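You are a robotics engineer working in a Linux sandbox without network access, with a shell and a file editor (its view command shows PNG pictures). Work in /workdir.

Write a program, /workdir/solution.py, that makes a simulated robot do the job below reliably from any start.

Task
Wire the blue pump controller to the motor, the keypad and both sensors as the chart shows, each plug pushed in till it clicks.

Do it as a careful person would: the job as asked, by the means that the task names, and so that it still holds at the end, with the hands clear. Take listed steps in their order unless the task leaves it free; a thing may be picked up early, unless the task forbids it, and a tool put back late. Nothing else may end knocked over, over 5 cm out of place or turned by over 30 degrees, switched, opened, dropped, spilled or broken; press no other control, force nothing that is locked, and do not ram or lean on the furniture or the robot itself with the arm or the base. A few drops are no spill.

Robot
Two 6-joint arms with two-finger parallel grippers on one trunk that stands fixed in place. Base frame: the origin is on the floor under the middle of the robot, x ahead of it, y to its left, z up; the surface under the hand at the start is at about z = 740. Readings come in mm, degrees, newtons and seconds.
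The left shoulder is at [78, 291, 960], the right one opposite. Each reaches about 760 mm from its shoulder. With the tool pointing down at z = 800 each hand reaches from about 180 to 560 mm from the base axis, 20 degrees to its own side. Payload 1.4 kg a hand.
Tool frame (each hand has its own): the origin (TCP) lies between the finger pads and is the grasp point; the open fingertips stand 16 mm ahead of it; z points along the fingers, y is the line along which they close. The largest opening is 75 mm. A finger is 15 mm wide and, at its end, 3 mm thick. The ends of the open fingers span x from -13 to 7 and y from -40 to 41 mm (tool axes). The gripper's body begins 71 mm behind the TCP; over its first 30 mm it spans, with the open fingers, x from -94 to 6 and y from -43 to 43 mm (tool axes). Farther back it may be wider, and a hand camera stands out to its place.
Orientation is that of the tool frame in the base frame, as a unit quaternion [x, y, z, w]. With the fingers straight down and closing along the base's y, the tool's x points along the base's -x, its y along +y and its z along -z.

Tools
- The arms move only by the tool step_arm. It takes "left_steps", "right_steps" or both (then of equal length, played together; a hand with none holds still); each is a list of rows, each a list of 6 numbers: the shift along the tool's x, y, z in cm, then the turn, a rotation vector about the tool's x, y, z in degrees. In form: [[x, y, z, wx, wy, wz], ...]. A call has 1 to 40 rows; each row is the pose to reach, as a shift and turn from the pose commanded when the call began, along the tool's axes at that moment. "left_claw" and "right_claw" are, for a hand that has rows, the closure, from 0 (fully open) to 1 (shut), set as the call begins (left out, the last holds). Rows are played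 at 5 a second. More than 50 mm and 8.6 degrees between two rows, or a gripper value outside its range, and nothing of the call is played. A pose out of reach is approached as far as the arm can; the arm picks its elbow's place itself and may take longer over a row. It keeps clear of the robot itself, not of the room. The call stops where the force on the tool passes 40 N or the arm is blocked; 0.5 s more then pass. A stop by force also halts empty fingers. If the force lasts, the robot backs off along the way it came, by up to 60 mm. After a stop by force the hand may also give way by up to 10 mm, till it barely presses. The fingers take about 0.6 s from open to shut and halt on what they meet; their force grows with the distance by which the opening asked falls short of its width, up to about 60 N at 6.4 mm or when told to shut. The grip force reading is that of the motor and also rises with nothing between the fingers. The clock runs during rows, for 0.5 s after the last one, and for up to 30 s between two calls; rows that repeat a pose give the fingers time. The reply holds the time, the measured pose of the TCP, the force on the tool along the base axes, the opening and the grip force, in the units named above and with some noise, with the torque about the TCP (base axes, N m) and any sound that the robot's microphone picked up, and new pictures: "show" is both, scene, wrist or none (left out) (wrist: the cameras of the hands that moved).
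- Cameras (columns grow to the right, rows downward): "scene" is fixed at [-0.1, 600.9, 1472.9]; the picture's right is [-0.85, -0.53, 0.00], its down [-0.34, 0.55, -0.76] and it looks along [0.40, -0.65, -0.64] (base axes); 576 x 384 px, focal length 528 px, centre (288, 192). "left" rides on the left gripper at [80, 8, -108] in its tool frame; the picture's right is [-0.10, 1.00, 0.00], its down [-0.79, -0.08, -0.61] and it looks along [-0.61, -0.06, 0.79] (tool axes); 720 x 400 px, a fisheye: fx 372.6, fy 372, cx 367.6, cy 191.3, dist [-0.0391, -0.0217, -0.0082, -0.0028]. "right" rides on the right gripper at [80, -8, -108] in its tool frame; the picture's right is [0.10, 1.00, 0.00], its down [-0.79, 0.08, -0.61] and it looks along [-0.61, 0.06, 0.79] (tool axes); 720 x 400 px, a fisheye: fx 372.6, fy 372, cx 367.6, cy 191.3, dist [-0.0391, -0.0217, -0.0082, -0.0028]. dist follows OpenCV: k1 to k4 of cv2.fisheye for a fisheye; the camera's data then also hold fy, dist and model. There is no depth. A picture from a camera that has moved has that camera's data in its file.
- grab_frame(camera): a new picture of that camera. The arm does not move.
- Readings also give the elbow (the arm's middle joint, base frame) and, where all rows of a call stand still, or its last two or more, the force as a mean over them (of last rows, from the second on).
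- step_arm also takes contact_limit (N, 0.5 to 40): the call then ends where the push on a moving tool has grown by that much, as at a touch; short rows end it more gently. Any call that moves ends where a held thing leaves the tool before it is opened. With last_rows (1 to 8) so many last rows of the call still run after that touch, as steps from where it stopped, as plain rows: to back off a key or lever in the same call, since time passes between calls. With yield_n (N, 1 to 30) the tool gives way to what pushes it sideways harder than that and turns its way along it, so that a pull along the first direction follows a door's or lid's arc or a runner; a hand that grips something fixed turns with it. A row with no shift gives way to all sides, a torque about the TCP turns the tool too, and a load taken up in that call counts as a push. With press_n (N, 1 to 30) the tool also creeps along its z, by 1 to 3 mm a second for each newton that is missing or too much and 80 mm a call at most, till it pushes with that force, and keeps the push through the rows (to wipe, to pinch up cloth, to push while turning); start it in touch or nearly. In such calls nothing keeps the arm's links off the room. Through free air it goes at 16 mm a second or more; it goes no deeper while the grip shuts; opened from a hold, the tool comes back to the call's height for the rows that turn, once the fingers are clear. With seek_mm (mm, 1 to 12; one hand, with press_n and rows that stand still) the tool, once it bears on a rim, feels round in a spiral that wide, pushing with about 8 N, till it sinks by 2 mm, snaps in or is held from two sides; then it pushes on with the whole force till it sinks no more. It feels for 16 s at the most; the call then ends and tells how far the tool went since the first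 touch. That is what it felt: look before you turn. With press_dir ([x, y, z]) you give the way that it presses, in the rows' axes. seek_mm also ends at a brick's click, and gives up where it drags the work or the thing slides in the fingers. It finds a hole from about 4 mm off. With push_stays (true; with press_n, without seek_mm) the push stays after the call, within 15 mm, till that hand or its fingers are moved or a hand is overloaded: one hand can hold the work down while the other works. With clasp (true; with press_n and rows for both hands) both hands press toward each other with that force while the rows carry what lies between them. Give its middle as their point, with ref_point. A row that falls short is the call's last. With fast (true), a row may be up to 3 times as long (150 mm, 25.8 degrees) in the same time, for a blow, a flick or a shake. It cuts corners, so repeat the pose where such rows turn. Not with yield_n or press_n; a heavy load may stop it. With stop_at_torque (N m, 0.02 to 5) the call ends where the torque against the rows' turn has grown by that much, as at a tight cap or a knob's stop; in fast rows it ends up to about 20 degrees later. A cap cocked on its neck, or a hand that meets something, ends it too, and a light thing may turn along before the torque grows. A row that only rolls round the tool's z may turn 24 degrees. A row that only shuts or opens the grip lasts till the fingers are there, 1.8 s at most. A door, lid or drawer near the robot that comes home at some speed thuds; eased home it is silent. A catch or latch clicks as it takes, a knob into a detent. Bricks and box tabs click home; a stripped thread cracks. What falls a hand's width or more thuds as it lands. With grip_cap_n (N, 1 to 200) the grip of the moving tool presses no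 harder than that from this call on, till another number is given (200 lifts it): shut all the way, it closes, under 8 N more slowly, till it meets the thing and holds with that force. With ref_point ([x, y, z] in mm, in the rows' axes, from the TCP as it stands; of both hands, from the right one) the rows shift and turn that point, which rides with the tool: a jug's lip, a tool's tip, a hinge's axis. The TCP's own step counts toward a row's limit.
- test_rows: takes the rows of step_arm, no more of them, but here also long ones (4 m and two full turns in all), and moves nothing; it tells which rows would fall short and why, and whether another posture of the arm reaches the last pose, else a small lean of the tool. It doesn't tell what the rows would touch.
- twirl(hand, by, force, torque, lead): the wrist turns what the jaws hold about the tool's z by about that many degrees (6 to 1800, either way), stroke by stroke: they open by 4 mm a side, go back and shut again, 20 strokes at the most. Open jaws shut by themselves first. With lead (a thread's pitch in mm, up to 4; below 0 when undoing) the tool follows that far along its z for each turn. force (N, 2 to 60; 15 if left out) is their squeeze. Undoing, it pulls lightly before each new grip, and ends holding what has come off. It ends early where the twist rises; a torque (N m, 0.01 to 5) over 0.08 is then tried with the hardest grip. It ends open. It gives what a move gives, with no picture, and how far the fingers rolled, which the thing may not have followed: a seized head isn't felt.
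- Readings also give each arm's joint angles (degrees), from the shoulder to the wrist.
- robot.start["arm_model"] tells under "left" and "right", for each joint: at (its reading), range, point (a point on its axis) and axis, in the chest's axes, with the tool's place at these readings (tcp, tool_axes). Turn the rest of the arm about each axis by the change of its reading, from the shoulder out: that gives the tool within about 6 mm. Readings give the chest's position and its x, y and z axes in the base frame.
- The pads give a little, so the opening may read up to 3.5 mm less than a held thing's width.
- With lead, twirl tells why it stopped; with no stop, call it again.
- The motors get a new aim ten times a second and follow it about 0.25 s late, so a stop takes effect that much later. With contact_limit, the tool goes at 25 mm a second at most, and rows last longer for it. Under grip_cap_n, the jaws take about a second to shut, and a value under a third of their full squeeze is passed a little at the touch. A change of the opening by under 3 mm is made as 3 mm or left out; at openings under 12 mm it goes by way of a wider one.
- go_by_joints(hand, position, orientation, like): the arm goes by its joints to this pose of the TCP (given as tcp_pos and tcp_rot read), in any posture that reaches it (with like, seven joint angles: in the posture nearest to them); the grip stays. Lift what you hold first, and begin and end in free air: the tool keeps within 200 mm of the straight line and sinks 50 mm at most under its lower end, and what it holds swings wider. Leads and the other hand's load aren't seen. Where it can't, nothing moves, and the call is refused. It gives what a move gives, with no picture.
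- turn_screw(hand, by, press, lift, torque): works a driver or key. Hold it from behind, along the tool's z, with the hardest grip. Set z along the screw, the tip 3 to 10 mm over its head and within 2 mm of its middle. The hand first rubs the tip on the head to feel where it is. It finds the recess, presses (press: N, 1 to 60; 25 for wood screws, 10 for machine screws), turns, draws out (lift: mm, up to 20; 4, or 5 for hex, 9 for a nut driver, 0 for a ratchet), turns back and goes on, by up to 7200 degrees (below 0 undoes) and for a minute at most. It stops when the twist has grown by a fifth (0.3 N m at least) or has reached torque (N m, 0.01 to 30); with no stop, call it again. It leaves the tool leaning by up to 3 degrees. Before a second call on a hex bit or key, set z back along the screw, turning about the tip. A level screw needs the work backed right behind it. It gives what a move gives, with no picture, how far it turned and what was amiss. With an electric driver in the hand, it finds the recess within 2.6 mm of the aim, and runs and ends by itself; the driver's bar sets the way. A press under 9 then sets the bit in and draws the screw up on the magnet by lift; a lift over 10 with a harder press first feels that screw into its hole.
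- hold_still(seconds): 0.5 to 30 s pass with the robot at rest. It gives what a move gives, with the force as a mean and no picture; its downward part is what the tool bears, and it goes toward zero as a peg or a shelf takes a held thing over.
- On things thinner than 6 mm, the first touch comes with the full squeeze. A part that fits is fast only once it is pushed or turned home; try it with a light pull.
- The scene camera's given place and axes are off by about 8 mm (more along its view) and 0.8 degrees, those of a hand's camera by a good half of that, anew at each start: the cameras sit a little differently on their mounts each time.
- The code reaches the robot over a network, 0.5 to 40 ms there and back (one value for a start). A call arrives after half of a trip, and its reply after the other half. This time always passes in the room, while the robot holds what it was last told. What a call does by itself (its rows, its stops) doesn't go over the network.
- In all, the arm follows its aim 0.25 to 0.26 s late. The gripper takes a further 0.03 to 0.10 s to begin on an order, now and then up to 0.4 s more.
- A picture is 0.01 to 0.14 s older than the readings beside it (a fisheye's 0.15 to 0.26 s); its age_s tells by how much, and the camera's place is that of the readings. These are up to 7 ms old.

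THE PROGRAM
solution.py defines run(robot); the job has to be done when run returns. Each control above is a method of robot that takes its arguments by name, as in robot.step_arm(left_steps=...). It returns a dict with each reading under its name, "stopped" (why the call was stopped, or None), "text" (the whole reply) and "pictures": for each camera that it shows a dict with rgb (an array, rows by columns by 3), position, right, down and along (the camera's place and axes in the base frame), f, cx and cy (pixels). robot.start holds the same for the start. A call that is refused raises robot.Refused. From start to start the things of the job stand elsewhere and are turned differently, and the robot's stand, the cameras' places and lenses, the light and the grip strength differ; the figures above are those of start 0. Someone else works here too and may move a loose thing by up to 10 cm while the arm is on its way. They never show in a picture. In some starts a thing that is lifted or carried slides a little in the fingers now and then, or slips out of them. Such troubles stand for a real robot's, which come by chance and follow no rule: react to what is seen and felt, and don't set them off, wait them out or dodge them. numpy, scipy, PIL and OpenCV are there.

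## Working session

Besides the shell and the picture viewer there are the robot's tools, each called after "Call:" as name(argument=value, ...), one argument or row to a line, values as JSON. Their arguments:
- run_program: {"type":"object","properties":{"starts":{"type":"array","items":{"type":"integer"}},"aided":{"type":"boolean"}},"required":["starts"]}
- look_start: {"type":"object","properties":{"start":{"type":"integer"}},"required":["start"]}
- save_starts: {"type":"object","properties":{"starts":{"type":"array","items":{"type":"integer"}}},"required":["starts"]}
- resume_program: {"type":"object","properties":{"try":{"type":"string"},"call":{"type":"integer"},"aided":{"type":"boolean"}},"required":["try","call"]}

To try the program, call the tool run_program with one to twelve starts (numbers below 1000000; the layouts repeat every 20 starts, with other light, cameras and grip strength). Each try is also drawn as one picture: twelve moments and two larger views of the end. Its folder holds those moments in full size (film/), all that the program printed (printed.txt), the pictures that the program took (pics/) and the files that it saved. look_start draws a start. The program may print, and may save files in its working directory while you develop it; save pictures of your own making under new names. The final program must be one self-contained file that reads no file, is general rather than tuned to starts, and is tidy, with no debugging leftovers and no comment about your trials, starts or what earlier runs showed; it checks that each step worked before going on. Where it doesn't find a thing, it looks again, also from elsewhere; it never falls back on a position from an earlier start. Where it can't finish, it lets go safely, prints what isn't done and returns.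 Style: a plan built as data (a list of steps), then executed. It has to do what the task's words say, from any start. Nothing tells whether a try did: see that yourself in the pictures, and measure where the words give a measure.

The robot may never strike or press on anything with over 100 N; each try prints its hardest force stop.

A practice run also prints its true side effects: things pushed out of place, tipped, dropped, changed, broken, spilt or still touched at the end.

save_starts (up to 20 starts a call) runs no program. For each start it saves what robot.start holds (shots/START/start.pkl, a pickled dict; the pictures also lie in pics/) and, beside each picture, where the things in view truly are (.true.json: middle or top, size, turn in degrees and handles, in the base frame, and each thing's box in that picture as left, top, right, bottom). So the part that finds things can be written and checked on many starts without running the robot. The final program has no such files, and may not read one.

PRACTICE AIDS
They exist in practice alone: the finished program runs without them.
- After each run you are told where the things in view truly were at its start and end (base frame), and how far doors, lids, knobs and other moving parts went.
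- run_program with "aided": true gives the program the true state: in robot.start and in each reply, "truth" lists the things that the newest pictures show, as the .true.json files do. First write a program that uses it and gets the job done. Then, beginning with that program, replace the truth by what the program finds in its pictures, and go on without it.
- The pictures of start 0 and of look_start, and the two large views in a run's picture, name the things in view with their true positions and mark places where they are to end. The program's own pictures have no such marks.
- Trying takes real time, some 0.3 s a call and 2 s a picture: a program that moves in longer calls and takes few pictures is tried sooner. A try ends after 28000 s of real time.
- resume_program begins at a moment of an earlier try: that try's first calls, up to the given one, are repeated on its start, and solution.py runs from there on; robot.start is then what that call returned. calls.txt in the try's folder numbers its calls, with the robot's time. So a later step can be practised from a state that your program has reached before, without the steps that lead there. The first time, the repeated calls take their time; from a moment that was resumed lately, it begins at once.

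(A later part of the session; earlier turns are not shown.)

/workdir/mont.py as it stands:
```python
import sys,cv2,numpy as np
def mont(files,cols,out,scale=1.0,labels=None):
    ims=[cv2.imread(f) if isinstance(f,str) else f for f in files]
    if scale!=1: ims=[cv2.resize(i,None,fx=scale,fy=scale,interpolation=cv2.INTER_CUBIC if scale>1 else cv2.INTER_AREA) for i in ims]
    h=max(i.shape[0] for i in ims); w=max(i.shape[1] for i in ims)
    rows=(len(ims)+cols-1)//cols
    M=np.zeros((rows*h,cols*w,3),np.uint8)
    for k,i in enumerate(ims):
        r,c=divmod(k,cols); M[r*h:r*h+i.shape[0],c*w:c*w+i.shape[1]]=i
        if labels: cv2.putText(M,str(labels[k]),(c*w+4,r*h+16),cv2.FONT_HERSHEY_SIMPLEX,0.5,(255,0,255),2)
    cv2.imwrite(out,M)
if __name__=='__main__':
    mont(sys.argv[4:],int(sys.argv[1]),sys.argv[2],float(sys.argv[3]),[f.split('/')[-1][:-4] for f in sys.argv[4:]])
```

```bash
cd /workdir; cat src/f_job.py
```

```text
# ---------------------------------------------------------------- the work

TRAVEL = TABLE + 110            # of the empty hand
CARRY = TABLE + 80              # of the hand with a plug
LEANS = (35, 30, 40, 26)        # of the hand while it holds a plug level for its socket
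CLEARANCES = (20, 14, 10)       # by how much the fingers open wider than the plug
LEANING_GRASPS = sorted(product(CLEARANCES, LEANS, (0, 8, -8, 15, -15), (0, 12, -12, 22, -22)),     # with roll and skew
                        key=lambda way: -way[0] / 3 + LEANS.index(way[1]) / 2 + abs(way[2]) / 3 + abs(way[3]) / 5)
SURVEY_VIEWS = ((130, 150, 890, 0, 33), (90, 250, 835, 0, 35), (80, 130, 850, -45, 25),    # before the controller,
                (90, 40, 830, 0, 38), (100, 20, 850, 30, 25))                              # beside it, z, yaw, lean
APPROACH = ((60, 50, 25), (30, 0, 12), (12, 0, 0))      # of the plug's nose before its socket, beside it and over it
AIMS = ((0, 0), (0, 0), (0, 1.3), (0, -1.3), (1.3, 0), (-1.3, 0))      # beside and over the socket's middle
STROKES = ((14, 2, 0, 0), (18, 2, 0, 0), (22, 2, 0, 0), (28, 1, 0, 0),     # force, rows for which it lasts, pitch, yaw
           (28, 1, 1.5, 0), (28, 1, 0, 1.5), (28, 1, 0, -1.5), (28, 1, -1.5, 0), (34, 1, 0, 0), (34, 1, 1.5, 0))
SNUG = (1.5, 0.3, 1.2, 0.4, 1.5, 0.4)       # how far a held plug may be from where it was taken
SLID = (5, 0.3, 5, 0.4, 12, 0.4)            # and after it has slid
SURE = 1.75                     # score of a plug that was seen well
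ASIDE = 205.0                   # so far before the devices a plug is clear of the cords of the inner leads
SOCKET_VIEWS = ((70, 65, 12), (70, 65, 25), (60, 45, 35))       # of the tool before a socket, over it, and its lean


def lifted(T, height):
    return shift(z=max(height - T[2, 3], 0)) @ T


def view_of(x, y):
    """The tool's pose from which its camera looks down on a place of the mat."""
    lean = np.interp(x, (250, 450), (-10, 10))
    return hand_pose(x - 30 - 3 * lean, y, TABLE + 150, 0, lean)


@dataclass
class Hold:
    """A plug between an arm's fingers."""
    arm: Arm
    colour: str
    taken: np.ndarray           # its pose in the tool's frame, as it was taken
    grip: np.ndarray            # and as it was last seen
    device: str = None          # at whose socket it is

    @property
    def pose(self):
        return self.arm.tool @ self.grip

    @property
    def gap(self):
        """By how much the fingers stand wider than the plug."""
        lead = LEADS[self.colour]
        return self.arm.opening - abs(self.grip[1, 1:3]) @ (lead.width, lead.height)

    def tool(self, T):
        """The tool's pose that puts the plug at T."""
        return T @ inverse(self.grip)


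class Job:
    def __init__(self, robot):
        self.robot = robot
        self.arms = {side: Arm(robot, side) for side in ("left", "right")}
        self.survey = Survey(list(self.arms.values()))
        self.mounted = set()    # sides whose camera has been measured on the hand
        self.loose = []         # the other plugs that were last seen on the mat
        self.mat = None
        self.hold = None
        self.home_marks = {}    # how far each plug seemed to stand out once it was home

    # ------------------------------------------------------------ getting about

    @property
    def controller(self):
        return self.survey.device("controller")

    def travel(self, arm, T, **options):
        """Goes to T over the top of everything."""
        height = CARRY if self.hold else TRAVEL
        ends = [lifted(U, height) for U in (arm.tool, T) if U[2, 3] < height - 5]
        return arm.move(*ends, T, **options)

    def park(self, side):
        arm = self.arms[side]
        T = hand_pose(290, arm.sign * 380, TABLE + 220, 0, 10)
        if np.linalg.norm(arm.miss(T)[:3]) > 40:
            self.travel(arm, T)
        if arm.adrift:
            arm.restate()

    def use(self, arm):
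        """Gives an arm, with the other one out of its way."""
        self.park("left" if arm.side == "right" else "right")
        return arm

    def arm_for(self, colour):
        """The arm on whose side of the controller a lead's device stands."""
        return self.arms["left" if self.survey.device(CHART[colour])[1, 3] > self.controller[1, 3] else "right"]

    def inward(self, device, colour):
        """1 where a lead's other socket is to the left of the one in this device, else -1."""
        return self.arm_for(colour).sign * (1 if device == "controller" else -1)

    def look(self, arm, picture):
        held = [apply(self.hold.pose, plug_corners(self.hold.colour, -4))] if self.hold else []
        before = arm.tool  # dev
        shares = self.survey.refine(arm, picture, held)
        print("look", {k[:4]: round(v, 2) for k, v in shares.items()}, arm.tool[:3, 3] - before[:3, 3])  # dev
        return shares

    # ------------------------------------------------------------ finding things

    def learn_devices(self, side):
        """Finds the devices on one side, and calibrates that side's arm against them."""
        arm = self.use(self.arms[side])
        if side in self.mounted or self.survey.fit_mount(arm, Picture(self.robot.start["pictures"][side])):
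            self.mounted.add(side)
        for x, y in product((390, 320), (120, 10, 230, -100)):
            picture = self.travel(arm, hand_pose(x, arm.sign * y, TABLE + 150, 0, 33), look=True)
            if side in self.mounted or self.survey.fit_mount(arm, picture):
                self.mounted.add(side)
                if self.survey.discover(arm, picture):
                    self.look(arm, picture)
                    break
        else:
            raise Trouble("the controller wasn't found")
        for back, beside, z, yaw, lean in SURVEY_VIEWS:
            T = hand_pose(self.controller[0, 3] - back, self.controller[1, 3] + arm.sign * beside, z, arm.sign * yaw, lean)
            if arm.reaches(T):
                picture = arm.move(T, look=True)
                if len(self.survey.found) < len(DEVICES):
                    self.survey.discover(arm, picture)
                self.look(arm, picture)
        print({name: self.survey.state[self.survey.parts[name]] for name in self.survey.found}, arm.error)  # dev

    def plugs_in(self, arm, picture):
        """The loose plugs that a picture shows."""
        eye = arm.camera[:3, 3]
        seats = [self.survey.seat(name, colour)[:3, 3] for name, colour in self.survey.occupied]
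        return [plug for colour in LEADS if self.loose_ends(colour)
                for plug in find_plugs(picture, arm.camera, colour, self.controller[0, 3])
                if all(np.linalg.norm(np.cross(seat - eye, unit(plug.place - eye))) > 14 for seat in seats)]

    def loose_ends(self, colour):
        return 2 - sum(colour == other for _, other in self.survey.occupied)

    def search(self, colour):
        """Looks over the mat until it has seen a lead's loose plugs."""
        arm, (front, middle) = self.use(self.arm_for(colour)), self.controller[:2, 3]
        self.loose, self.mat, plugs = [], MatMap(self.controller), []
        for beside in (100, -50, 250, -200, 380):
            for T in (view_of(front - back, middle + arm.sign * beside) for back in (100, 220)):
                if arm.reaches(T):
                    picture = self.travel(arm, T, opening=FULL_OPENING, look=True)
                    self.look(arm, picture)
                    self.loose = distinct(self.loose + self.plugs_in(arm, picture))
                    self.mat.update(arm, picture, self.loose)
            print("seen", [(p.colour, p.place[:2].round(), round(heading(p.pose)), p.on_edge, round(p.score, 2)) for p in self.loose])  # dev
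            plugs = [plug for plug in self.loose if plug.colour == colour][:self.loose_ends(colour)]
            if sum(plug.score > SURE for plug in plugs) == self.loose_ends(colour):
                break
        if not plugs:
            raise Trouble(f"no loose {colour} plug was found")
        return [plug for plug in plugs if plug.score > SURE] or plugs

    def find(self, device, colour, laid=None):
        """The loose plug that was laid at a pose, or else the one that gets to a device without its cord
        crossing itself."""
        plugs = self.search(colour)
        if laid is None:
            way = sum(plug.pose[:3, 0] for plug in plugs)
            chosen = min(plugs, key=lambda plug: self.inward(device, colour) * np.cross(way, plug.place)[2])
        else:
            chosen = min(plugs, key=lambda plug: np.linalg.norm(plug.place - laid[:3, 3]))
        self.loose = [plug for plug in self.loose if plug is not chosen]
        return chosen

    # ------------------------------------------------------------ taking a plug

    def obstacles(self):
        return fixed_obstacles(self.survey) + [plug_obstacle(plug.colour, plug.pose) for plug in self.loose]

    def leaning_grasps(self, colour, T, obstacles, spare=0.0, plain=False):
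        """The grasps with which a plug at T can go into either of its sockets, the best first."""
        arm = self.arm_for(colour)
        seats = [self.survey.seat(name, colour) for name in (CHART[colour], "controller")]
        for clearance, lean, roll, skew in LEANING_GRASPS:
            opening = LEADS[colour].width + clearance + PAD_LENGTH * np.radians(abs(skew))
            grasp = Grasp(arm, opening, lean, GRIP_BACK, roll, skew)
            if (not (plain and (roll or skew)) and grasp.fits(T, obstacles, spare)
                    and arm.reaches(*(seat @ inverse(grasp.grip(T)) for seat in seats))):
                yield grasp

    def distance(self, T):
        """How far a pose is before the row of devices."""
        return -(inverse(self.controller) @ T)[0, 3]

    def free_spot(self, hold, near, distances=None):
        """A pose on the mat, close to `near`, where a held plug can be laid and then taken well; or None.
        A springy cord undoes a turn, so the plug is turned as little as can be. It takes the lead's other
        plug along when it is drawn lengthwise, but only in part when it is moved sideways."""
        colour, arm, way = hold.colour, hold.arm, level(near)[:2, 0]
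        opening = LEADS[colour].width + 12
        hand, body = hand_shape(arm, opening), solid(plug_corners(colour))
        others = [plug_obstacle(plug.colour, plug.pose) for plug in self.loose if plug.colour != colour]
        others += fixed_obstacles(self.survey)
        least, most = distances or (70, max(self.distance(near), 160))
        steps, turns = np.arange(-144, 145, 12), sorted(range(-120, 121, 30), key=abs)
        moves = sorted(np.array(list(product(steps, steps))), key=lambda move: np.hypot(*move) - 0.4 * way @ move)
        for twist, plain, move in product(turns, (True, False), moves):
            T = lying_pose(colour, near[:2, 3] + move, heading(near) + twist, False)
            if abs(heading(T)) > 125 or not least <= self.distance(T) <= most or not self.mat.is_bare(colour, T):
                continue
            drawn = way * (way @ move)
            obstacles = others + [plug_obstacle(colour, shift(*drawn + share * (move - drawn)) @ plug.pose)
                                  for plug in self.loose if plug.colour == colour for share in (0, 0.5)]
            if (is_clear(apply(T, body), obstacles, 12) and is_clear(apply(hold.tool(T), hand), obstacles)
                    and arm.reaches(hold.tool(T), shift(z=60) @ hold.tool(T), opening=opening, elbow=EASY_ELBOW)
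                    and any(self.leaning_grasps(colour, T, obstacles, 3, plain))):
                return T
        return None

    def upright_grasp(self, plug, near, distances):
        """A grasp from above with which a plug can be laid out close to `near`, and the spot for it."""
        colour, T, obstacles = plug.colour, plug.pose, self.obstacles()
        arms = sorted(self.arms.values(), key=lambda arm: arm is not self.arm_for(colour))
        for roll, arm, skew in product((0, 12, -12, 22, -22), arms, (0, 180)):
            grasps = [Grasp(arm, LEADS[colour].width + clearance, 0, back, roll, skew)
                      for clearance, back in product(CLEARANCES, (0, 8, -8))]
            grasps.sort(key=lambda grasp: self.mat.cord_under(grasp, T))
            grasp = next((grasp for grasp in grasps if grasp.fits(T, obstacles)), None)
            if grasp:
                spot = self.free_spot(Hold(arm, colour, grasp.grip(T), grasp.grip(T)), near, distances)
                if spot is not None:
                    return grasp, spot
        raise Trouble(f"no hand has room at the {colour} plug")

    def home_in(self, plug, grasp, above):
        """Looks at a plug from so far above a grasp, and corrects its pose."""
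        arm, colour, T = self.use(grasp.arm), plug.colour, grasp.tool(plug.pose, above)
        near = np.linalg.norm(arm.miss(T)[:3]) < 40
        picture = (Arm.move if near else self.travel)(arm, T, opening=grasp.opening, look=True)
        self.look(arm, picture)
        T, share = fit_plug(picture, colour, inverse(arm.camera), plug.pose, (6, 6, 1.5, 2, 2, 8), 20, 2.0)
        body = body_likeness(picture, colour, inverse(arm.camera) @ T)
        print("hover", round(share, 2), round(body, 2), to_vector(inverse(plug.pose) @ T), T[:3, 3], round(heading(T)))  # dev
        if share < 0.5 or body < 0.45:
            raise Trouble(f"the {colour} plug isn't where it was seen")
        self.mat.update(arm, picture, [*self.loose, Plug(colour, T, share)])
        plug.pose = lying_pose(colour, T[:3, 3], heading(T), False)
        dump(self, plug)  # dev

    def pick(self, plug, grasp):
        """Takes a plug that the hand hovers over, and lifts it."""
        arm, colour = grasp.arm, plug.colour
        print("pick", colour, plug.place, round(heading(plug.pose)), arm.side, grasp.opening, grasp.lean, grasp.back, grasp.roll, grasp.skew)  # dev
        self.home_in(plug, grasp, 20)
        if not grasp.has_room(plug.pose, fixed_obstacles(self.survey), -4):
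            raise Trouble(f"the hand has no room at the {colour} plug")
        arm.settle(grasp.tool(plug.pose, 20), 4)
        arm.move(grasp.tool(plug.pose), step=6)
        arm.settle(grasp.tool(plug.pose), 2.5)
        if grasp.roll:      # the lower fingertip lets the hand farther down once it has come in
            narrow = replace(grasp, opening=LEADS[colour].width + 5)
            arm.hold(2, opening=narrow.opening)
            arm.move(narrow.tool(plug.pose), step=6)
        print("miss", arm.miss(grasp.tool(plug.pose)), arm.force)  # dev
        arm.hold(4, opening=0)
        grip = squared(inverse(arm.tool) @ plug.pose)
        hold = Hold(arm, colour, grip, grip)
        if not -3 < hold.gap < (-0.25 if grasp.lean else 2):
            opening = arm.opening
            arm.hold(3, opening=grasp.opening)
            raise Trouble(f"the fingers shut to {opening:.1f} mm on the {colour} plug")
        self.hold = hold
        self.measure_grip(arm.move(grasp.tool(plug.pose, CARRY - arm.tool[2, 3]), step=15, look=True))

    def measure_grip(self, picture):
        """Finds how the plug sits between the fingers."""
        hold = self.hold
        (grip, share), (slid, slid_share) = (
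            fit_plug(picture, hold.colour, inverse(hold.arm.mount), hold.taken, spread, span, 2.0)
            for spread, span in ((SNUG, 10), (SLID, 25)))
        print("grip", round(share, 2), to_vector(inverse(hold.taken) @ grip), round(slid_share, 2), to_vector(inverse(hold.taken) @ slid), hold.arm.opening, apply(inverse(grip), (0, 0, 0)))  # dev
        if slid_share > share + 0.12:
            hold.taken, grip, share = slid, slid, slid_share
        if share < 0.4 or abs(hold.gap + 1) > 3:
            raise Trouble(f"the {hold.colour} plug isn't seen between the fingers")
        hold.grip = grip

    def set_down(self, T):
        """Lays the held plug on the mat at T."""
        hold, arm = self.hold, self.hold.arm
        print("set down", T[:3, 3], round(heading(T)))  # dev
        lowest = apply(hold.tool(T), hand_shape(arm, arm.opening))[:, 2].min()
        tool = shift(z=max(1, TABLE + 1.5 - lowest)) @ hold.tool(T)
        self.travel(arm, shift(z=10) @ tool, step=20)
        arm.move(tool, step=6)
        self.let_go()

    def let_go(self):
        hold, self.hold = self.hold, None
        if hold.device:
            self.survey.occupied.add((hold.device, hold.colour))
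        hold.arm.send([hold.arm.joints] * 4, opening=LEADS[hold.colour].width + 12)
        hold.arm.move(shift(z=35) @ hold.arm.tool, step=12)

    def lay_out(self, plug, near, distances=None):
        """Moves a plug to a free spot close to `near`, and gives that spot."""
        grasp, spot = self.upright_grasp(plug, near, distances)
        self.home_in(plug, grasp, 45)
        self.pick(plug, grasp)
        self.set_down(spot)
        return spot

    def fetch(self, device, colour):
        """Takes the plug for a socket with the leaning hand. Where that has no room, it lays the plug out first."""
        laid = None
        for last in (False, False, True):
            plug = self.find(device, colour, laid)
            grasp = next(self.leaning_grasps(colour, plug.pose, self.obstacles()), None)
            if grasp:
                self.home_in(plug, grasp, 45)
                for grasp in self.leaning_grasps(colour, plug.pose, self.obstacles()):
                    if last or not self.mat.cord_under(grasp, plug.pose):
                        return self.pick(plug, grasp)
            if not last:
                laid = self.lay_out(plug, plug.pose)
        raise Trouble(f"the {colour} plug couldn't be laid out")

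    def put_aside(self, colour):
        """Gets a lead's loose plug out from where the cords of the inner leads will lie."""
        sign = self.arm_for(colour).sign
        near = self.controller @ shift(-ASIDE - 25, sign * 120) @ turn(z=-sign * 90)
        for last in (False, False, True):
            plug = self.find("controller", colour)
            if self.distance(plug.pose) > ASIDE - 15 * last:
                return
            if not last:
                self.lay_out(plug, near, (ASIDE + 5, ASIDE + 40))
        raise Trouble(f"the {colour} plug doesn't stay aside")

    # ------------------------------------------------------------ plugging it in

    def aim(self, device, gap, beside=0.0, over=0.0, pitch=0.0, yaw=0.0):
        """The tool's pose that holds the plug's nose so far before its socket."""
        hold = self.hold
        nose = self.survey.socket(device, hold.colour) @ shift(-gap, beside, over) @ turn(y=pitch, z=yaw)
        return hold.tool(nose @ shift(-LEADS[hold.colour].nose - PLUG_LENGTH / 2))

    def nose(self):
        """Where the readings put the held plug's nose: inside its socket, beside its middle and over it."""
        hold = self.hold
        mouth = self.survey.socket(hold.device, hold.colour)
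        return apply(inverse(mouth) @ hold.pose, (PLUG_LENGTH / 2 + LEADS[hold.colour].nose, 0, 0))

    def line_up(self, device, views):
        """Brings the held plug before its socket, measuring both at each stop. It comes from the side of
        the lead's other socket, so that the other plug stays on that side and not under this one."""
        arm, taken, side = self.hold.arm, self.hold.taken, self.inward(device, self.hold.colour)
        for gap, beside, over in views:
            T = self.aim(device, gap, side * beside, over)
            picture = arm.move(T, step=30 if beside else 10, look=True)
            print("lined", arm.miss(T), arm.force)  # dev
            if np.linalg.norm(arm.miss(T)[:3]) > 12:
                raise Trouble(f"the {self.hold.colour} plug is held back")
            self.look(arm, picture)
            self.measure_grip(picture)
            slide = to_vector(inverse(taken) @ self.hold.grip)
            if np.linalg.norm(slide[:3]) > 6 or np.linalg.norm(slide[3:]) > 12:
                raise Trouble(f"the {self.hold.colour} plug has slid in the fingers")

    def feed(self, device, offset):
        """Slides the plug's nose up to its socket, and lightly against it."""
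        hold = self.hold
        hold.device = device
        for gap in (6, 3, 0, -3, -3, -3):
            hold.arm.move(self.aim(device, gap, *offset), step=3)
            depth, astray = self.nose()[0], np.linalg.norm(self.nose()[1:] - offset)
            print("feed", gap, self.nose(), to_vector(inverse(self.survey.seat(device, hold.colour)) @ hold.pose)[3:], truth(hold.arm, hold))  # dev
            if gap < 0 and (astray < 1 or depth > 2):
                break
        if astray > 5:
            raise Trouble(f"the {hold.colour} plug is pulled aside")

    def stroke(self, peak, rows, *aim):
        """One short push along the socket's axis, or a pull. Gives whether a click was heard."""
        hold, arm = self.hold, self.hold.arm
        way = np.sign(peak) * self.survey.seat(hold.device, hold.colour)[:3, 0]
        joints = arm.joints_for(self.aim(hold.device, -self.nose()[0] - np.sign(peak), *aim), arm.true_joints)
        if joints is None:
            raise Trouble(f"the {arm.side} arm doesn't reach the {hold.device}")
        nose = apply(hold.grip, (PLUG_LENGTH / 2 + LEADS[hold.colour].nose, 0, 0))
        flank = [(10 + abs(peak)) / 2] * (abs(peak) > 24)
        forces = [5, 10, *flank, *[abs(peak)] * rows, *flank, 10, 6, 3, 0, 0]
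        arm.send([joints - arm.error + arm.windup(joints, nose, way * force) for force in forces], fast=True)
        print("stroke", peak, aim, self.nose(), to_vector(inverse(self.survey.seat(hold.device, hold.colour)) @ hold.pose)[3:], arm.reply.get("heard"), arm.opening, truth(arm, hold))  # dev
        return arm.reply.get("heard") in ("snap", "click")

    def push_home(self, offset, strokes=STROKES):
        """Pushes ever harder, and rocks a plug that binds. Gives whether it clicked."""
        for peak, rows, pitch, yaw in strokes:
            if self.stroke(peak, rows, *offset, pitch, yaw):
                return True
            if peak > 14 and self.nose()[0] < 2.5:
                break
        return False

    def withdraw(self):
        """Draws the held plug out of its socket."""
        hold = self.hold
        for peak in (12, 16, 20, 24):
            if self.nose()[0] > 2.5:
                self.stroke(-peak, 2)
        if self.nose()[0] > 2.5:
            raise Trouble(f"the {hold.colour} plug is stuck in the {hold.device}")
        hold.arm.move(self.aim(hold.device, 20), step=10)
        hold.device = None

    def insert(self, device):
        """Puts the held plug into its socket, aiming a little differently each time it doesn't go in."""
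        views = APPROACH
        for offset in AIMS:
            self.line_up(device, views)
            self.feed(device, offset)
            if self.push_home(offset):
                return self.let_go()
            self.withdraw()
            views = APPROACH[1:]
        raise Trouble(f"the {self.hold.colour} plug doesn't go into the {device}")

    def protrusion(self, device, colour):
        """How far a plug seems to stand out of its socket, or None where it isn't seen there."""
        arm = self.use(self.arm_for(colour))
        for back, over, lean in SOCKET_VIEWS:
            view = self.survey.socket(device, colour) @ hand_pose(-back, 0, over, 0, lean)
            if arm.reaches(view):
                picture = self.travel(arm, view, opening=FULL_OPENING, look=True)
                self.look(arm, picture)
                seat = self.survey.seat(device, colour)
                T, share = fit_plug(picture, colour, inverse(arm.camera), seat, (6, 1, 0.7, 1, 1.5, 1.5), 20)
                print("check", device, colour, round(share, 2), round(body_likeness(picture, colour, inverse(arm.camera) @ T), 2), to_vector(inverse(seat) @ T))  # dev
                if share > 0.55 and body_likeness(picture, colour, inverse(arm.camera) @ T) > 0.55:
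                    return -(inverse(seat) @ T)[0, 3]
        return None

    def press_again(self, device, colour, out):
        """Takes hold of a plug that stands so far out of its socket, and pushes it home."""
        arm, T = self.arm_for(colour), self.survey.seat(device, colour) @ shift(x=-out)
        grasp = Grasp(arm, LEADS[colour].width + 12, LEANS[0], GRIP_BACK)
        tool = T @ inverse(grasp.grip(lying_pose(colour, (0, 0), 0, False)))
        self.travel(arm, shift(z=30) @ tool, opening=grasp.opening)
        arm.move(tool, step=6)
        arm.settle(tool, 2.5)
        arm.hold(4, opening=0)
        grip = squared(inverse(arm.tool) @ T)
        self.hold = Hold(arm, colour, grip, grip, device)
        if abs(self.hold.gap + 1) < 2:
            self.push_home((0, 0), STROKES[:6])
        self.let_go()

    def is_home(self, device, colour):
        """Looks whether a plug is in its socket, and presses it once more where it has come out a little."""
        mark = self.home_marks.get((device, colour), np.inf)
        out = self.protrusion(device, colour)
        if out is not None and out > min(mark + 1.2, 2.4):
            self.press_again(device, colour, out)
            out = self.protrusion(device, colour)
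        if out is None:
            self.survey.occupied.discard((device, colour))
            return False
        if out > 3:
            raise Trouble(f"the {colour} plug stands {out:.0f} mm out of the {device}")
        self.home_marks[device, colour] = out
        return True

    def connect(self, device, colour):
        """Plugs a lead into a device, unless it is seen to be home there."""
        if (device, colour) in self.survey.occupied and self.is_home(device, colour):
            return
        self.fetch(device, colour)
        self.insert(device)
        if not self.is_home(device, colour):
            raise Trouble(f"the {colour} plug hasn't stayed in the {device}")

    def make_safe(self):
        """Frees the hands after a step has failed."""
        hold = self.hold
        if hold and hold.arm.opening > 5:
            try:
                if hold.device:
                    self.withdraw()
                spot = self.free_spot(hold, hold.pose)
                below = (min(hold.pose[0, 3], self.controller[0, 3] - 110), hold.pose[1, 3])
                self.set_down(lying_pose(hold.colour, below, heading(hold.pose), False) if spot is None else spot)
            except Trouble as trouble:
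                print(f"Letting go where the plug is: {trouble}")
        if self.hold:
            self.let_go()
        for side, arm in self.arms.items():
            if arm.adrift:
                self.park(side)
```

```bash
cd /workdir; ls runs/023_start8 | head -50; cut -c1-220 runs/023_start8/out.txt | grep -v '\] look\|\] feed\|\] lined' | head -150
```

```text
calls.txt
film
film.png
log.pkl
map018.png
map019.png
map042.png
map043.png
map065.png
map066.png
map079.png
map080.png
map099.png
map100.png
map122.png
map123.png
map145.png
map146.png
map169.png
map170.png
map192.png
map193.png
map220.png
map223.png
map226.png
map229.png
map232.png
out.txt
pics
printed.txt
solution.py
[0] STEP find the devices with the left hand
[7] {'controller': array([ 477.52, -104.53,   -0.68]), 'keypad': array([479.72,  85.16,  -0.64]), 'pressure sensor': array([ 475.38, -294.33,   -0.67]), 'motor': array([481.02, 204.68,  -0.71])} [ 0.42  0.57 -0.32  1.99 
[7] STEP find the devices with the right hand
[14] {'pressure sensor': array([ 493.69, -281.07,    1.09]), 'flow sensor': array([ 495.95, -400.64,    1.05]), 'controller': array([490.26, -91.48,   1.02]), 'motor': array([484.51, 217.89,   1.03]), 'keypad': array([48
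[14] STEP plug the white lead into the flow sensor
[16] seen [('white', array([ 291., -132.]), 115, np.False_, 2.41), ('white', array([ 259., -147.]), 111, np.False_, 2.39), ('yellow', array([453., -22.]), -62, np.False_, 2.37), ('yellow', array([412., -40.]), -61, np.Fa
[18] hover 0.93 0.84 [-0.64 -3.72  0.29 -1.07  0.79 -0.92] [ 294.22 -131.21  747.83] 114
[18] pick white [ 294.22 -131.21  747.  ] 114 right 34.0 35 8.0 0 0
[19] hover 0.89 0.82 [ 2.63 -0.21  0.53 -0.07  0.28 -0.01] [ 293.33 -128.72  747.53] 114
[20] miss [ 0.16  0.8  -1.08 -0.12 -0.11  0.45] [ 0.4 -1.5  6. ]
[22] grip 0.65 [ 0.53  0.16  0.96 -0.07  0.72  0.24] 0.64 [ 0.08  0.12  1.22 -0.06  1.48  0.27] 13.1 [-9.41 -0.14 10.78]
[23] grip 0.67 [ 0.5   0.09  0.91 -0.07  0.15  0.17] 0.65 [ 0.37  0.07  1.01 -0.06  0.42  0.18] 13.1 [-9.27 -0.07 10.93]
[24] grip 0.72 [ 0.09  0.13  0.83 -0.04 -0.31  0.17] 0.72 [-0.31  0.09  1.   -0.03 -0.28  0.19] 13.1 [-8.77 -0.11 11.08]
[25] grip 0.74 [-0.11  0.08  0.82 -0.02 -0.46  0.09] 0.72 [-0.63  0.04  1.03 -0.01 -0.46  0.11] 13.1 [-8.55 -0.07 11.11]
[30] stroke 14 (0, 0, 0, 0) [ 7.28 -0.22  0.09] [-0.07 -0.57 -0.14] None 13.1 ([468.0, -410.0, 785.0], -90.0, 90)
[31] stroke 18 (0, 0, 0, 0) [ 7.66 -1.11  0.1 ] [-0.16 -0.1  -0.17] None 13.1 ([469.0, -410.0, 785.0], -89.0, 89)
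[32] stroke 22 (0, 0, 0, 0) [12.85 -0.19  0.08] [-0.02 -0.96 -0.18] snap 12.9 ([474.0, -410.0, 785.0], -90.0, 90)
[35] check flow sensor white 0.89 0.84 [-0.24 -0.08  0.37 -0.   -0.26 -0.23]
[35] STEP put the other white plug aside
[37] seen [('blue', array([ 418., -189.]), 82, np.False_, 2.5), ('blue', array([ 375., -165.]), 81, np.False_, 2.47), ('white', array([ 285., -202.]), 120, np.False_, 2.39), ('yellow', array([411., -41.]), -63, np.False_
[37] STEP plug the red lead into the motor
[40] seen [('red', array([332., -28.]), -110, np.False_, 2.48), ('red', array([294., -12.]), -116, np.False_, 2.47), ('yellow', array([453., -26.]), -79, np.False_, 2.34), ('yellow', array([410., -43.]), -68, np.False_, 
[42] hover 0.93 0.86 [ 0.93  2.01 -0.28  0.14  0.3   0.11] [333.61 -29.46 749.01] -110
[42] pick red [333.61 -29.46 748.  ] -110 left 42.0 35 8.0 0 0
[43] hover 0.93 0.89 [ 1.01 -0.16  0.91 -0.24 -0.5  -0.09] [333.11 -30.36 748.91] -110
[44] miss [-0.78 -1.69 -0.33  0.22  0.06 -0.24] [-0.2  0.5  3.1]
[46] grip 0.82 [ 0.26 -0.02  0.9   0.04 -0.74 -0.21] 0.82 [ 0.29 -0.02  0.9   0.04 -0.96 -0.21] 21.3 [-7.59  0.    9.97]
[47] grip 0.89 [-0.21  0.15  1.14 -0.01 -1.06 -0.19] 0.89 [-0.54  0.16  1.28 -0.01 -1.21 -0.2 ] 21.3 [-7.07 -0.18  9.76]
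[48] grip 0.81 [-0.17  0.12  0.98  0.04 -0.89 -0.2 ] 0.8 [-0.46  0.13  1.09  0.04 -1.06 -0.2 ] 21.3 [-7.13 -0.13  9.9 ]
[49] grip 0.88 [-0.24  0.09  1.02  0.   -0.79 -0.22] 0.89 [-0.6   0.11  1.16  0.01 -0.9  -0.22] 21.3 [-7.09 -0.12  9.85]
[54] stroke 14 (0, 0, 0, 0) [ 7.68 -1.25  0.26] [-0.23 -1.06 -0.18] None 21.3 ([469.0, 210.0, 784.0], -91.0, 91)
[55] stroke 18 (0, 0, 0, 0) [ 8.13 -1.36  0.04] [-0.05 -0.19 -0.09] None 21.3 ([469.0, 210.0, 785.0], -91.0, 90)
[56] stroke 22 (0, 0, 0, 0) [13.7  -1.97  0.28] [-0.28 -1.34  0.03] snap 21.1 ([475.0, 210.0, 785.0], -90.0, 91)
[59] check motor red 0.84 0.8 [ 0.07  0.16 -0.22 -0.07  0.29  0.11]
[59] STEP put the other red plug aside
[61] seen [('yellow', array([442.,  20.]), -83, np.False_, 2.48), ('yellow', array([397.,  24.]), -82, np.False_, 2.47), ('blue', array([ 374., -166.]), 78, np.False_, 2.28), ('blue', array([ 417., -189.]), 81, np.False_
[61] seen [('yellow', array([442.,  20.]), -83, np.False_, 2.48), ('yellow', array([397.,  24.]), -82, np.False_, 2.47), ('blue', array([ 374., -166.]), 78, np.False_, 2.28), ('blue', array([ 417., -189.]), 81, np.False_
[63] seen [('yellow', array([442.,  20.]), -83, np.False_, 2.48), ('yellow', array([397.,  24.]), -82, np.False_, 2.47), ('red', array([295.,  89.]), -126, np.False_, 2.47), ('blue', array([ 374., -166.]), 78, np.False_,
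[65] hover 0.93 0.92 [-2.92  2.68 -0.1   0.2   0.09  0.3 ] [299.34  89.73 748.76] -126
[65] pick red [299.34  89.73 748.  ] -126 left 42 0 0 0 0
[66] hover 0.92 0.92 [ 1.36 -0.22  0.43 -0.14  0.02 -0.06] [298.37  88.76 748.43] -126
[67] miss [ 0.21 -0.99  1.25  0.09  0.14  0.01] [0.2 0.9 0.8]
[69] grip 0.84 [ 0.52 -0.06 -0.13  0.07 -0.08 -0.17] 0.84 [ 0.68 -0.07 -0.39  0.07 -0.79 -0.16] 21.1 [-0.91  0.07 11.65]
[69] set down [257.29  24.64 748.  ] -89
[75] seen [('red', array([258.,  30.]), -122, np.False_, 2.48), ('yellow', array([439.,  32.]), -81, np.False_, 2.48), ('yellow', array([396.,  33.]), -84, np.False_, 2.46), ('blue', array([ 374., -166.]), 78, np.False_,
[75] STEP plug the blue lead into the pressure sensor
[78] seen [('blue', array([ 417., -188.]), 82, np.False_, 2.5), ('blue', array([ 375., -164.]), 81, np.False_, 2.49), ('white', array([ 285., -202.]), 121, np.False_, 2.37), ('yellow', array([393.,  33.]), -85, np.False_
[79] hover 0.85 0.85 [ 1.96  0.39 -1.03  1.33  1.09 -1.44] [ 416.92 -186.37  746.23] 80
[79] pick blue [ 416.92 -186.37  747.  ] 80 right 34.0 35 8.0 0 0
[80] hover 0.9 0.82 [ 0.63 -0.31 -0.41  0.87 -0.19 -0.45] [ 417.33 -185.8   746.59] 80
[81] miss [ 0.27  2.25  0.07 -0.36 -0.05  0.29] [-1.3  0.   4. ]
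[83] grip 0.75 [-0.02  0.2  -0.16  0.01 -0.11  0.23] 0.75 [ 0.12  0.21 -0.22  0.   -0.22  0.22] 12.9 [-7.61 -0.17 11.07]
[84] grip 0.66 [-0.19  0.06 -0.04 -0.02 -0.37  0.13] 0.67 [-0.11  0.09 -0.08 -0.03 -0.59  0.16] 13.1 [-7.39 -0.05 10.98]
[85] grip 0.63 [-0.13  0.07  0.    0.   -0.14  0.1 ] 0.63 [-0.23  0.06  0.03  0.   -0.2   0.1 ] 13.1 [-7.5  -0.05 10.91]
[86] grip 0.74 [-0.03  0.06 -0.05  0.03 -0.08  0.08] 0.74 [ 0.03  0.07 -0.07  0.03 -0.13  0.07] 13.1 [-7.6  -0.05 10.95]
[91] stroke 14 (0, 0, 0, 0) [ 3.39  0.43 -0.21] [0.01 0.   0.11] None 13.1 ([465.0, -290.0, 785.0], -89.0, 90)
[92] stroke 18 (0, 0, 0, 0) [ 6.94  0.56 -0.28] [ 0.04 -0.79  0.11] None 12.9 ([469.0, -290.0, 785.0], -89.0, 91)
[93] stroke 22 (0, 0, 0, 0) [11.87  0.35  0.21] [-0.33 -1.03 -0.2 ] snap 12.9 ([474.0, -290.0, 785.0], -90.0, 91)
[96] check pressure sensor blue 0.86 0.83 [-0.39 -0.16  0.17  0.02 -0.4   0.24]
[96] STEP plug the blue lead into the controller
[98] seen [('blue', array([ 363., -205.]), 75, np.False_, 2.5), ('white', array([ 292., -226.]), 102, np.False_, 2.36), ('yellow', array([440.,  34.]), -84, np.False_, 2.01), ('yellow', array([392.,  33.]), -85, np.False
[99] hover 0.91 0.84 [ 3.29 -3.01 -0.25  0.27  0.95 -1.76] [ 366.39 -202.71  746.51] 73
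[99] pick blue [ 366.39 -202.71  747.  ] 73 right 34.0 35 8.0 0 0
[100] hover 0.9 0.84 [ 0.08 -0.27  0.06  0.38 -0.02  0.07] [ 366.67 -202.72  747.06] 73
[102] miss [-0.37  0.71  0.07 -0.47 -0.12 -0.28] [-0.9 -0.8  4.2]
[104] grip 0.74 [ 0.52  0.17  0.52  0.   -1.04  0.32] 0.74 [ 1.54  0.27  0.13 -0.02 -2.04  0.31] 13.1 [-7.93 -0.12 10.72]
[105] grip 0.62 [ 0.2   0.07  0.6  -0.04 -1.26  0.22] 0.6 [ 0.62  0.09  0.42 -0.04 -2.17  0.16] 13.1 [-7.56 -0.04 10.66]
[106] grip 0.66 [ 0.51  0.01  0.39  0.01 -0.88  0.16] 0.64 [ 1.42  0.12  0.01 -0.02 -1.86  0.15] 13.1 [-7.95  0.01 10.82]
[107] grip 0.69 [ 0.38  0.03  0.49  0.   -0.91  0.18] 0.67 [ 0.78  0.08  0.32 -0.02 -1.66  0.16] 13.1 [-7.81 -0.   10.72]
[112] stroke 14 (0, 0, 0, 0) [ 3.92  0.83 -0.42] [ 0.07 -0.02  0.37] None 13.1 ([466.0, -172.0, 785.0], -89.0, 90)
[113] stroke 18 (0, 0, 0, 0) [ 7.04  1.22 -0.02] [ 0.07 -0.67  0.34] None 13.1 ([469.0, -172.0, 785.0], -89.0, 91)
[114] stroke 22 (0, 0, 0, 0) [ 9.36  1.07 -0.12] [ 0.14 -1.16  0.21] None 13.1 ([471.0, -172.0, 785.0], -89.0, 91)
[115] stroke 28 (0, 0, 0, 0) [11.74  2.02 -0.14] [ 0.26 -1.3   0.13] snap 13.1 ([474.0, -172.0, 785.0], -90.0, 91)
[118] check controller blue 0.88 0.84 [-0.81 -0.17  0.26  0.26 -0.34  0.44]
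[118] STEP plug the yellow lead into the keypad
[121] seen [('red', array([259.,  31.]), -122, np.False_, 2.49), ('yellow', array([396.,  33.]), -84, np.False_, 2.48), ('yellow', array([439.,  32.]), -81, np.False_, 2.47), ('white', array([ 286., -203.]), 90, np.False
[122] hover 0.92 0.84 [ 0.06  0.07  0.13  0.15 -0.14 -0.93] [438.95  31.72 747.59] -82
[122] pick yellow [438.95  31.72 747.  ] -82 left 36.0 26 8.0 0 0
[123] hover 0.91 0.76 [ 0.82 -0.22  0.04 -0.33 -0.15 -0.13] [438.85  30.89 747.04] -82
[124] miss [ 1.   -1.93 -0.42  0.26  0.07 -0.1 ] [0.8 0.5 3.3]
[126] grip 0.88 [ 0.34 -0.07 -0.4  -0.03 -0.28 -0.23] 0.9 [ 1.4  -0.13 -1.05 -0.   -1.14 -0.18] 15.0 [-9.33  0.02 11.33]
[127] grip 0.75 [ 0.37  0.   -0.42 -0.02 -0.31 -0.31] 0.81 [ 1.52 -0.07 -1.12  0.02 -1.22 -0.25] 15.0 [-9.36 -0.06 11.35]
[128] grip 0.7 [ 0.32 -0.03 -0.43 -0.04 -0.4  -0.31] 0.78 [ 1.57 -0.11 -1.19 -0.   -1.45 -0.25] 15.0 [-9.29 -0.02 11.37]
[129] grip 0.76 [ 0.3  -0.03 -0.39 -0.04 -0.47 -0.32] 0.83 [ 1.41 -0.1  -1.08 -0.   -1.53 -0.25] 15.0 [-9.25 -0.03 11.34]
[134] stroke 14 (0, 0, 0, 0) [ 2.91 -0.31 -0.05] [-0.05  0.24 -0.09] None 15.0 ([465.0, 90.0, 785.0], -90.0, 90)
[135] stroke 18 (0, 0, 0, 0) [ 7.93 -1.58  0.02] [-0.39 -0.89  0.08] None 15.0 ([471.0, 90.0, 785.0], -90.0, 91)
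[136] stroke 22 (0, 0, 0, 0) [12.98 -0.74  0.25] [-0.29 -1.05  0.09] snap 15.0 ([475.0, 90.0, 785.0], -90.0, 91)
[139] check keypad yellow 0.91 0.88 [-0.71  0.07  0.2  -0.06 -0.51 -0.33]
[139] STEP plug the yellow lead into the controller
[141] seen [('yellow', array([379.,  35.]), -97, np.False_, 2.5), ('red', array([263.,  39.]), -130, np.False_, 2.47), ('white', array([ 288., -204.]), 91, np.False_, 2.16)]
[142] hover 0.39 0.79 [ 9.1  -2.04 -0.08 -1.73 -0.49 -2.54] [375.63  25.77 744.75] -100
[142] Couldn't plug the yellow lead into the controller: the yellow plug isn't where it was seen
[144] seen [('yellow', array([376.,  33.]), -98, np.False_, 2.48), ('red', array([262.,  38.]), -131, np.False_, 2.48), ('white', array([ 284., -204.]), 90, np.False_, 2.19)]
[145] hover 0.52 0.57 [ 0.34 -0.44  1.19 -0.37 -2.06  0.29] [375.16  32.92 748.53] -98
[145] pick yellow [375.16  32.92 747.  ] -98 left 36.0 30 8.0 0 0
[146] hover 0.51 0.62 [ 0.4   1.93  1.89 -0.17 -3.12 -0.28] [377.02  32.26 748.89] -98
[147] miss [-1.31  0.27  0.02 -0.13 -0.15  0.24] [0.7 1.  0.8]
[149] grip 0.49 [ 1.01  0.52  1.46 -0.04 -3.04 -0.08] 0.61 [ 11.28  -0.83  -3.8   -0.17 -11.89  -0.22] 13.1 [-6.84 -0.54 10.55]
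[150] grip 0.48 [ 1.49  0.6   1.31 -0.05 -2.46 -0.04] 0.49 [  9.56  -0.46  -3.15  -0.17 -11.32   0.05] 13.1 [-7.42 -0.61 10.65]
[151] grip 0.41 [ 1.43  0.65  1.34 -0.07 -2.85 -0.01] 0.43 [ 10.11  -0.42  -3.33  -0.19 -11.78   0.12] 13.1 [-7.29 -0.67 10.67]
[152] grip 0.33 [ 1.49  0.62  1.4  -0.06 -2.72 -0.02] 0.47 [  9.76  -0.44  -3.09  -0.18 -11.72   0.07] 13.1 [-7.38 -0.64 10.59]
[152] Couldn't plug the yellow lead into the controller: the yellow plug has slid in the fingers
[152] set down [407.98 -20.09 747.  ] 1
[158] seen [('red', array([249.,  30.]), -132, np.False_, 2.48), ('white', array([ 288., -204.]), 91, np.False_, 2.17), ('yellow', array([398., -46.]), -46, np.False_, 1.94)]
[159] hover 0.28 0.55 [ 2.55  0.42  1.55  0.35 -0.92  7.21] [400.17 -47.41 748.62] -39
[159] Couldn't plug the yellow lead into the controller: the yellow plug isn't where it was seen
[161] seen [('red', array([249.,  30.]), -131, np.False_, 2.47), ('white', array([ 288., -203.]), 91, np.False_, 2.19), ('yellow', array([397., -44.]), -47, np.False_, 2.0)]
[162] hover 0.32 0.54 [ 0.59 -0.01  1.18  0.98 -0.42  7.05] [397.93 -44.56 750.9 ] -40
[162] Couldn't plug the yellow lead into the controller: the yellow plug isn't where it was seen
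[164] seen [('red', array([249.,  30.]), -132, np.False_, 2.48), ('white', array([ 286., -203.]), 90, np.False_, 2.21), ('yellow', array([397., -45.]), -47, np.False_, 1.93)]
[165] hover 0.34 0.41 [ 3.51  1.89  0.95 -0.42 -0.72 -0.09] [401.29 -46.29 748.43] -47
[165] Couldn't plug the yellow lead into the controller: the yellow plug isn't where it was seen
[165] STEP plug the red lead into the controller
[167] seen [('red', array([249.,  30.]), -131, np.False_, 2.48), ('white', array([ 286., -203.]), 90, np.False_, 2.17), ('yellow', array([397., -44.]), -47, np.False_, 1.97)]
[169] hover 0.93 0.86 [ 1.22  0.83  2.38  0.15 -2.88  0.24] [248.96  28.9  749.27] -131
[169] pick red [248.96  28.9  748.  ] -131 left 42.0 35 8.0 0 0
[170] hover 0.93 0.9 [ 1.16 -0.3   1.18 -0.1  -0.33 -0.68] [247.96  28.22 749.18] -132
[171] miss [-1.37 -1.26 -0.05 -0.   -0.06 -0.12] [0.5 0.4 3. ]
[173] grip 0.89 [ 1.01 -0.01  1.2   0.05 -0.05 -0.09] 0.89 [ 1.24 -0.03  1.13  0.05 -0.15 -0.09] 21.1 [-7.63  0.01  9.65]
[175] grip 0.91 [ 0.31  0.14  1.36  0.01 -0.57 -0.14] 0.91 [ 0.13  0.15  1.45  0.01 -0.63 -0.14] 21.1 [-6.85 -0.15  9.54]
[176] grip 0.93 [-0.05  0.16  1.57  0.02 -0.24 -0.1 ] 0.93 [-0.66  0.19  1.83  0.03 -0.02 -0.1 ] 21.1 [-6.55 -0.16  9.3 ]
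[177] grip 0.93 [ 0.19  0.13  1.36  0.02 -0.46 -0.12] 0.93 [-0.11  0.15  1.49  0.02 -0.44 -0.13] 21.1 [-6.75 -0.14  9.53]
[183] stroke 14 (0, 0, 0, 0) [ 6.54 -1.35  0.54] [-0.22 -0.63 -0.01] None 21.1 ([470.0, -76.0, 784.0], -90.0, 91)
[184] stroke 18 (0, 0, 0, 0) [ 7.65 -0.25  0.02] [ 0.04 -0.32 -0.13] None 21.1 ([470.0, -76.0, 785.0], -91.0, 91)
[185] stroke 22 (0, 0, 0, 0) [11.1  -1.55  0.42] [-0.28 -1.16  0.18] snap 21.1 ([475.0, -76.0, 784.0], -90.0, 92)
[188] check controller red 0.89 0.84 [-0.65  0.34  0.08 -0.27 -0.28 -0.34]
[188] STEP plug the white lead into the controller
[191] seen [('white', array([ 284., -202.]), 90, np.False_, 2.42), ('yellow', array([416., -52.]), -61, np.True_, 2.33)]
[192] hover 0.95 0.84 [ 1.49 -4.74 -0.39 -0.21  1.26 -0.08] [ 289.19 -200.16  747.46] 90
[192] pick white [ 289.19 -200.16  747.  ] 90 right 34.0 35 8.0 0 0
[193] hover 0.9 0.83 [ 0.65  0.2   0.38  0.24  0.11 -0.01] [ 288.99 -199.51  747.38] 90
[195] miss [ 0.07  1.66 -0.62 -0.48 -0.05  0.54] [-2.5 -0.9  5.1]
[197] grip 0.65 [0.71 0.29 0.87 0.03 0.22 0.18] 0.65 [1.11 0.35 0.78 0.02 0.32 0.22] 13.1 [-8.44 -0.26 10.42]
[198] grip 0.68 [ 0.28  0.17  0.89  0.02 -0.41  0.07] 0.66 [ 0.16  0.16  0.95  0.02 -0.56  0.07] 12.9 [-7.89 -0.16 10.49]
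[199] grip 0.67 [ 0.17  0.15  0.71  0.04 -0.67  0.07] 0.62 [ 0.47  0.16  0.59  0.04 -1.19  0.07] 12.9 [-7.73 -0.13 10.7 ]
[200] grip 0.69 [ 0.11  0.16  0.76  0.03 -0.85  0.1 ] 0.67 [ 0.38  0.16  0.64  0.03 -1.49  0.1 ] 12.9 [-7.64 -0.14 10.68]
[206] stroke 14 (0, 0, 0, 0) [ 3.73  0.44 -0.65] [-0.13 -0.24  0.28] None 12.9 ([466.0, -124.0, 785.0], -90.0, 90)
[207] stroke 18 (0, 0, 0, 0) [ 5.18  0.83 -0.42] [-0.03 -0.6   0.23] None 12.9 ([468.0, -124.0, 785.0], -90.0, 90)
[208] stroke 22 (0, 0, 0, 0) [10.22  1.63 -0.27] [ 0.32 -1.37  0.11] snap 12.9 ([474.0, -124.0, 785.0], -90.0, 91)
[211] check controller white 0.9 0.87 [-0.62 -0.06  0.13  0.48 -0.58 -0.28]
[211] STEP see that the white plug is home in the flow sensor
[212] check flow sensor white 0.89 0.83 [-0.47  0.21  0.5  -0.15 -0.14 -0.84]
[212] STEP see that the white plug is home in the controller
[213] check controller white 0.9 0.86 [-0.53 -0.01  0.14  0.26  0.07 -0.3 ]
[213] STEP see that the blue plug is home in the pressure sensor
[214] check pressure sensor blue 0.86 0.83 [-0.67 -0.18  0.4  -0.56 -0.28  0.37]
[214] STEP see that the blue plug is home in the controller
[215] check controller blue 0.87 0.83 [-0.82 -0.11  0.22 -0.01 -0.48  0.24]
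[215] STEP see that the yellow plug is home in the keypad
[217] check keypad yellow 0.89 0.85 [-0.36 -0.02  0.18 -0.   -0.07 -0.16]
```

```bash
cd /workdir; cat pv.py; cat t23.py; cat t27.py; ls shots | head -50; ls shots/8 shots/8/pics
```

```text
import sys,pickle,numpy as np,cv2
from mont import mont
run=sys.argv[1]; L=pickle.load(open(f'/workdir/runs/{run}/log.pkl','rb'))
ids=[]
for a in sys.argv[4:]:
    if '-' in a: x,y=map(int,a.split('-')); ids+=list(range(x,y+1))
    else: ids.append(int(a))
ims=[];lab=[]
for i in ids:
    for h,p in L[i][2].get('pictures',{}).items():
        ims.append(np.ascontiguousarray(np.asarray(p['rgb'])[...,::-1])); lab.append(f'{i} {h}')
mont(ims,int(sys.argv[2]),'/workdir/tmp/pv.png',float(sys.argv[3]),lab)
print(lab)
import pickle,sys,re,numpy as np
for run in sys.argv[1:]:
    L=pickle.load(open(f'runs/{run}/log.pkl','rb')); txt=open(f'runs/{run}/out.txt').read()
    print(run)
    last={}
    ends={int(m[1]):m[2] for m in re.finditer(r'\[(\d+)\] (STEP .*|pick .*|set down.*|Couldn.*)',txt)}
    for i,(n,k,r) in enumerate(L):
        for c in ('red','yellow','blue','white'):
            p=[t for t in r.get('truth',[]) if t['name']==c+' plug']
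            if len(p)==2: last[c]=[(tuple(int(v) for v in t['centre']),int((t['yaw']+90+180)%360-180),t['tilt'],t['size'][0]) for t in p]
        if i in ends:
            c=[c for c in last if c in ends[i]]
            print(' ',i,ends[i][:70],'|',[(a,b)+((t,) if abs(t-90)>4 else ()) for a,b,t,s in last[c[0]]] if c else '')
import pickle,sys,numpy as np
run,c=sys.argv[1:3]
L=pickle.load(open(f'runs/{run}/log.pkl','rb')); last=None
for i,(n,k,r) in enumerate(L):
    p=[(tuple(int(v) for v in t['centre']),int((t['yaw']+90+180)%360-180),t['tilt']) for t in r.get('truth',[]) if t['name']==c+' plug']
    if p and p!=last and (len(sys.argv)<4 or int(sys.argv[3])<=i<=int(sys.argv[4])): print(i,p,[ (h,np.round(r[h+'_tcp_pos']).tolist()) for h in('left','right') if h+'_steps' in k])
    if p: last=p
0
1
10
11
12
13
14
15
16
17
18
19
2
20
21
22
23
24
25
26
27
28
29
3
30
31
32
33
34
35
36
37
38
39
4
5
6
7
8
9
shots/8:
pics
start.pkl

shots/8/pics:
000_left.json
000_left.png
000_left.true.json
000_right.json
000_right.png
000_right.true.json
000_scene.json
000_scene.png
000_scene.true.json
```

```bash
cd /workdir; python3 pv.py 023_start8 3 0.8 38 39 40 60 61 76 119 140 141 142 145 146
```

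```text
['39 left', '40 left', '60 left', '61 left', '140 left', '141 left', '142 left', '145 left', '146 left']
```

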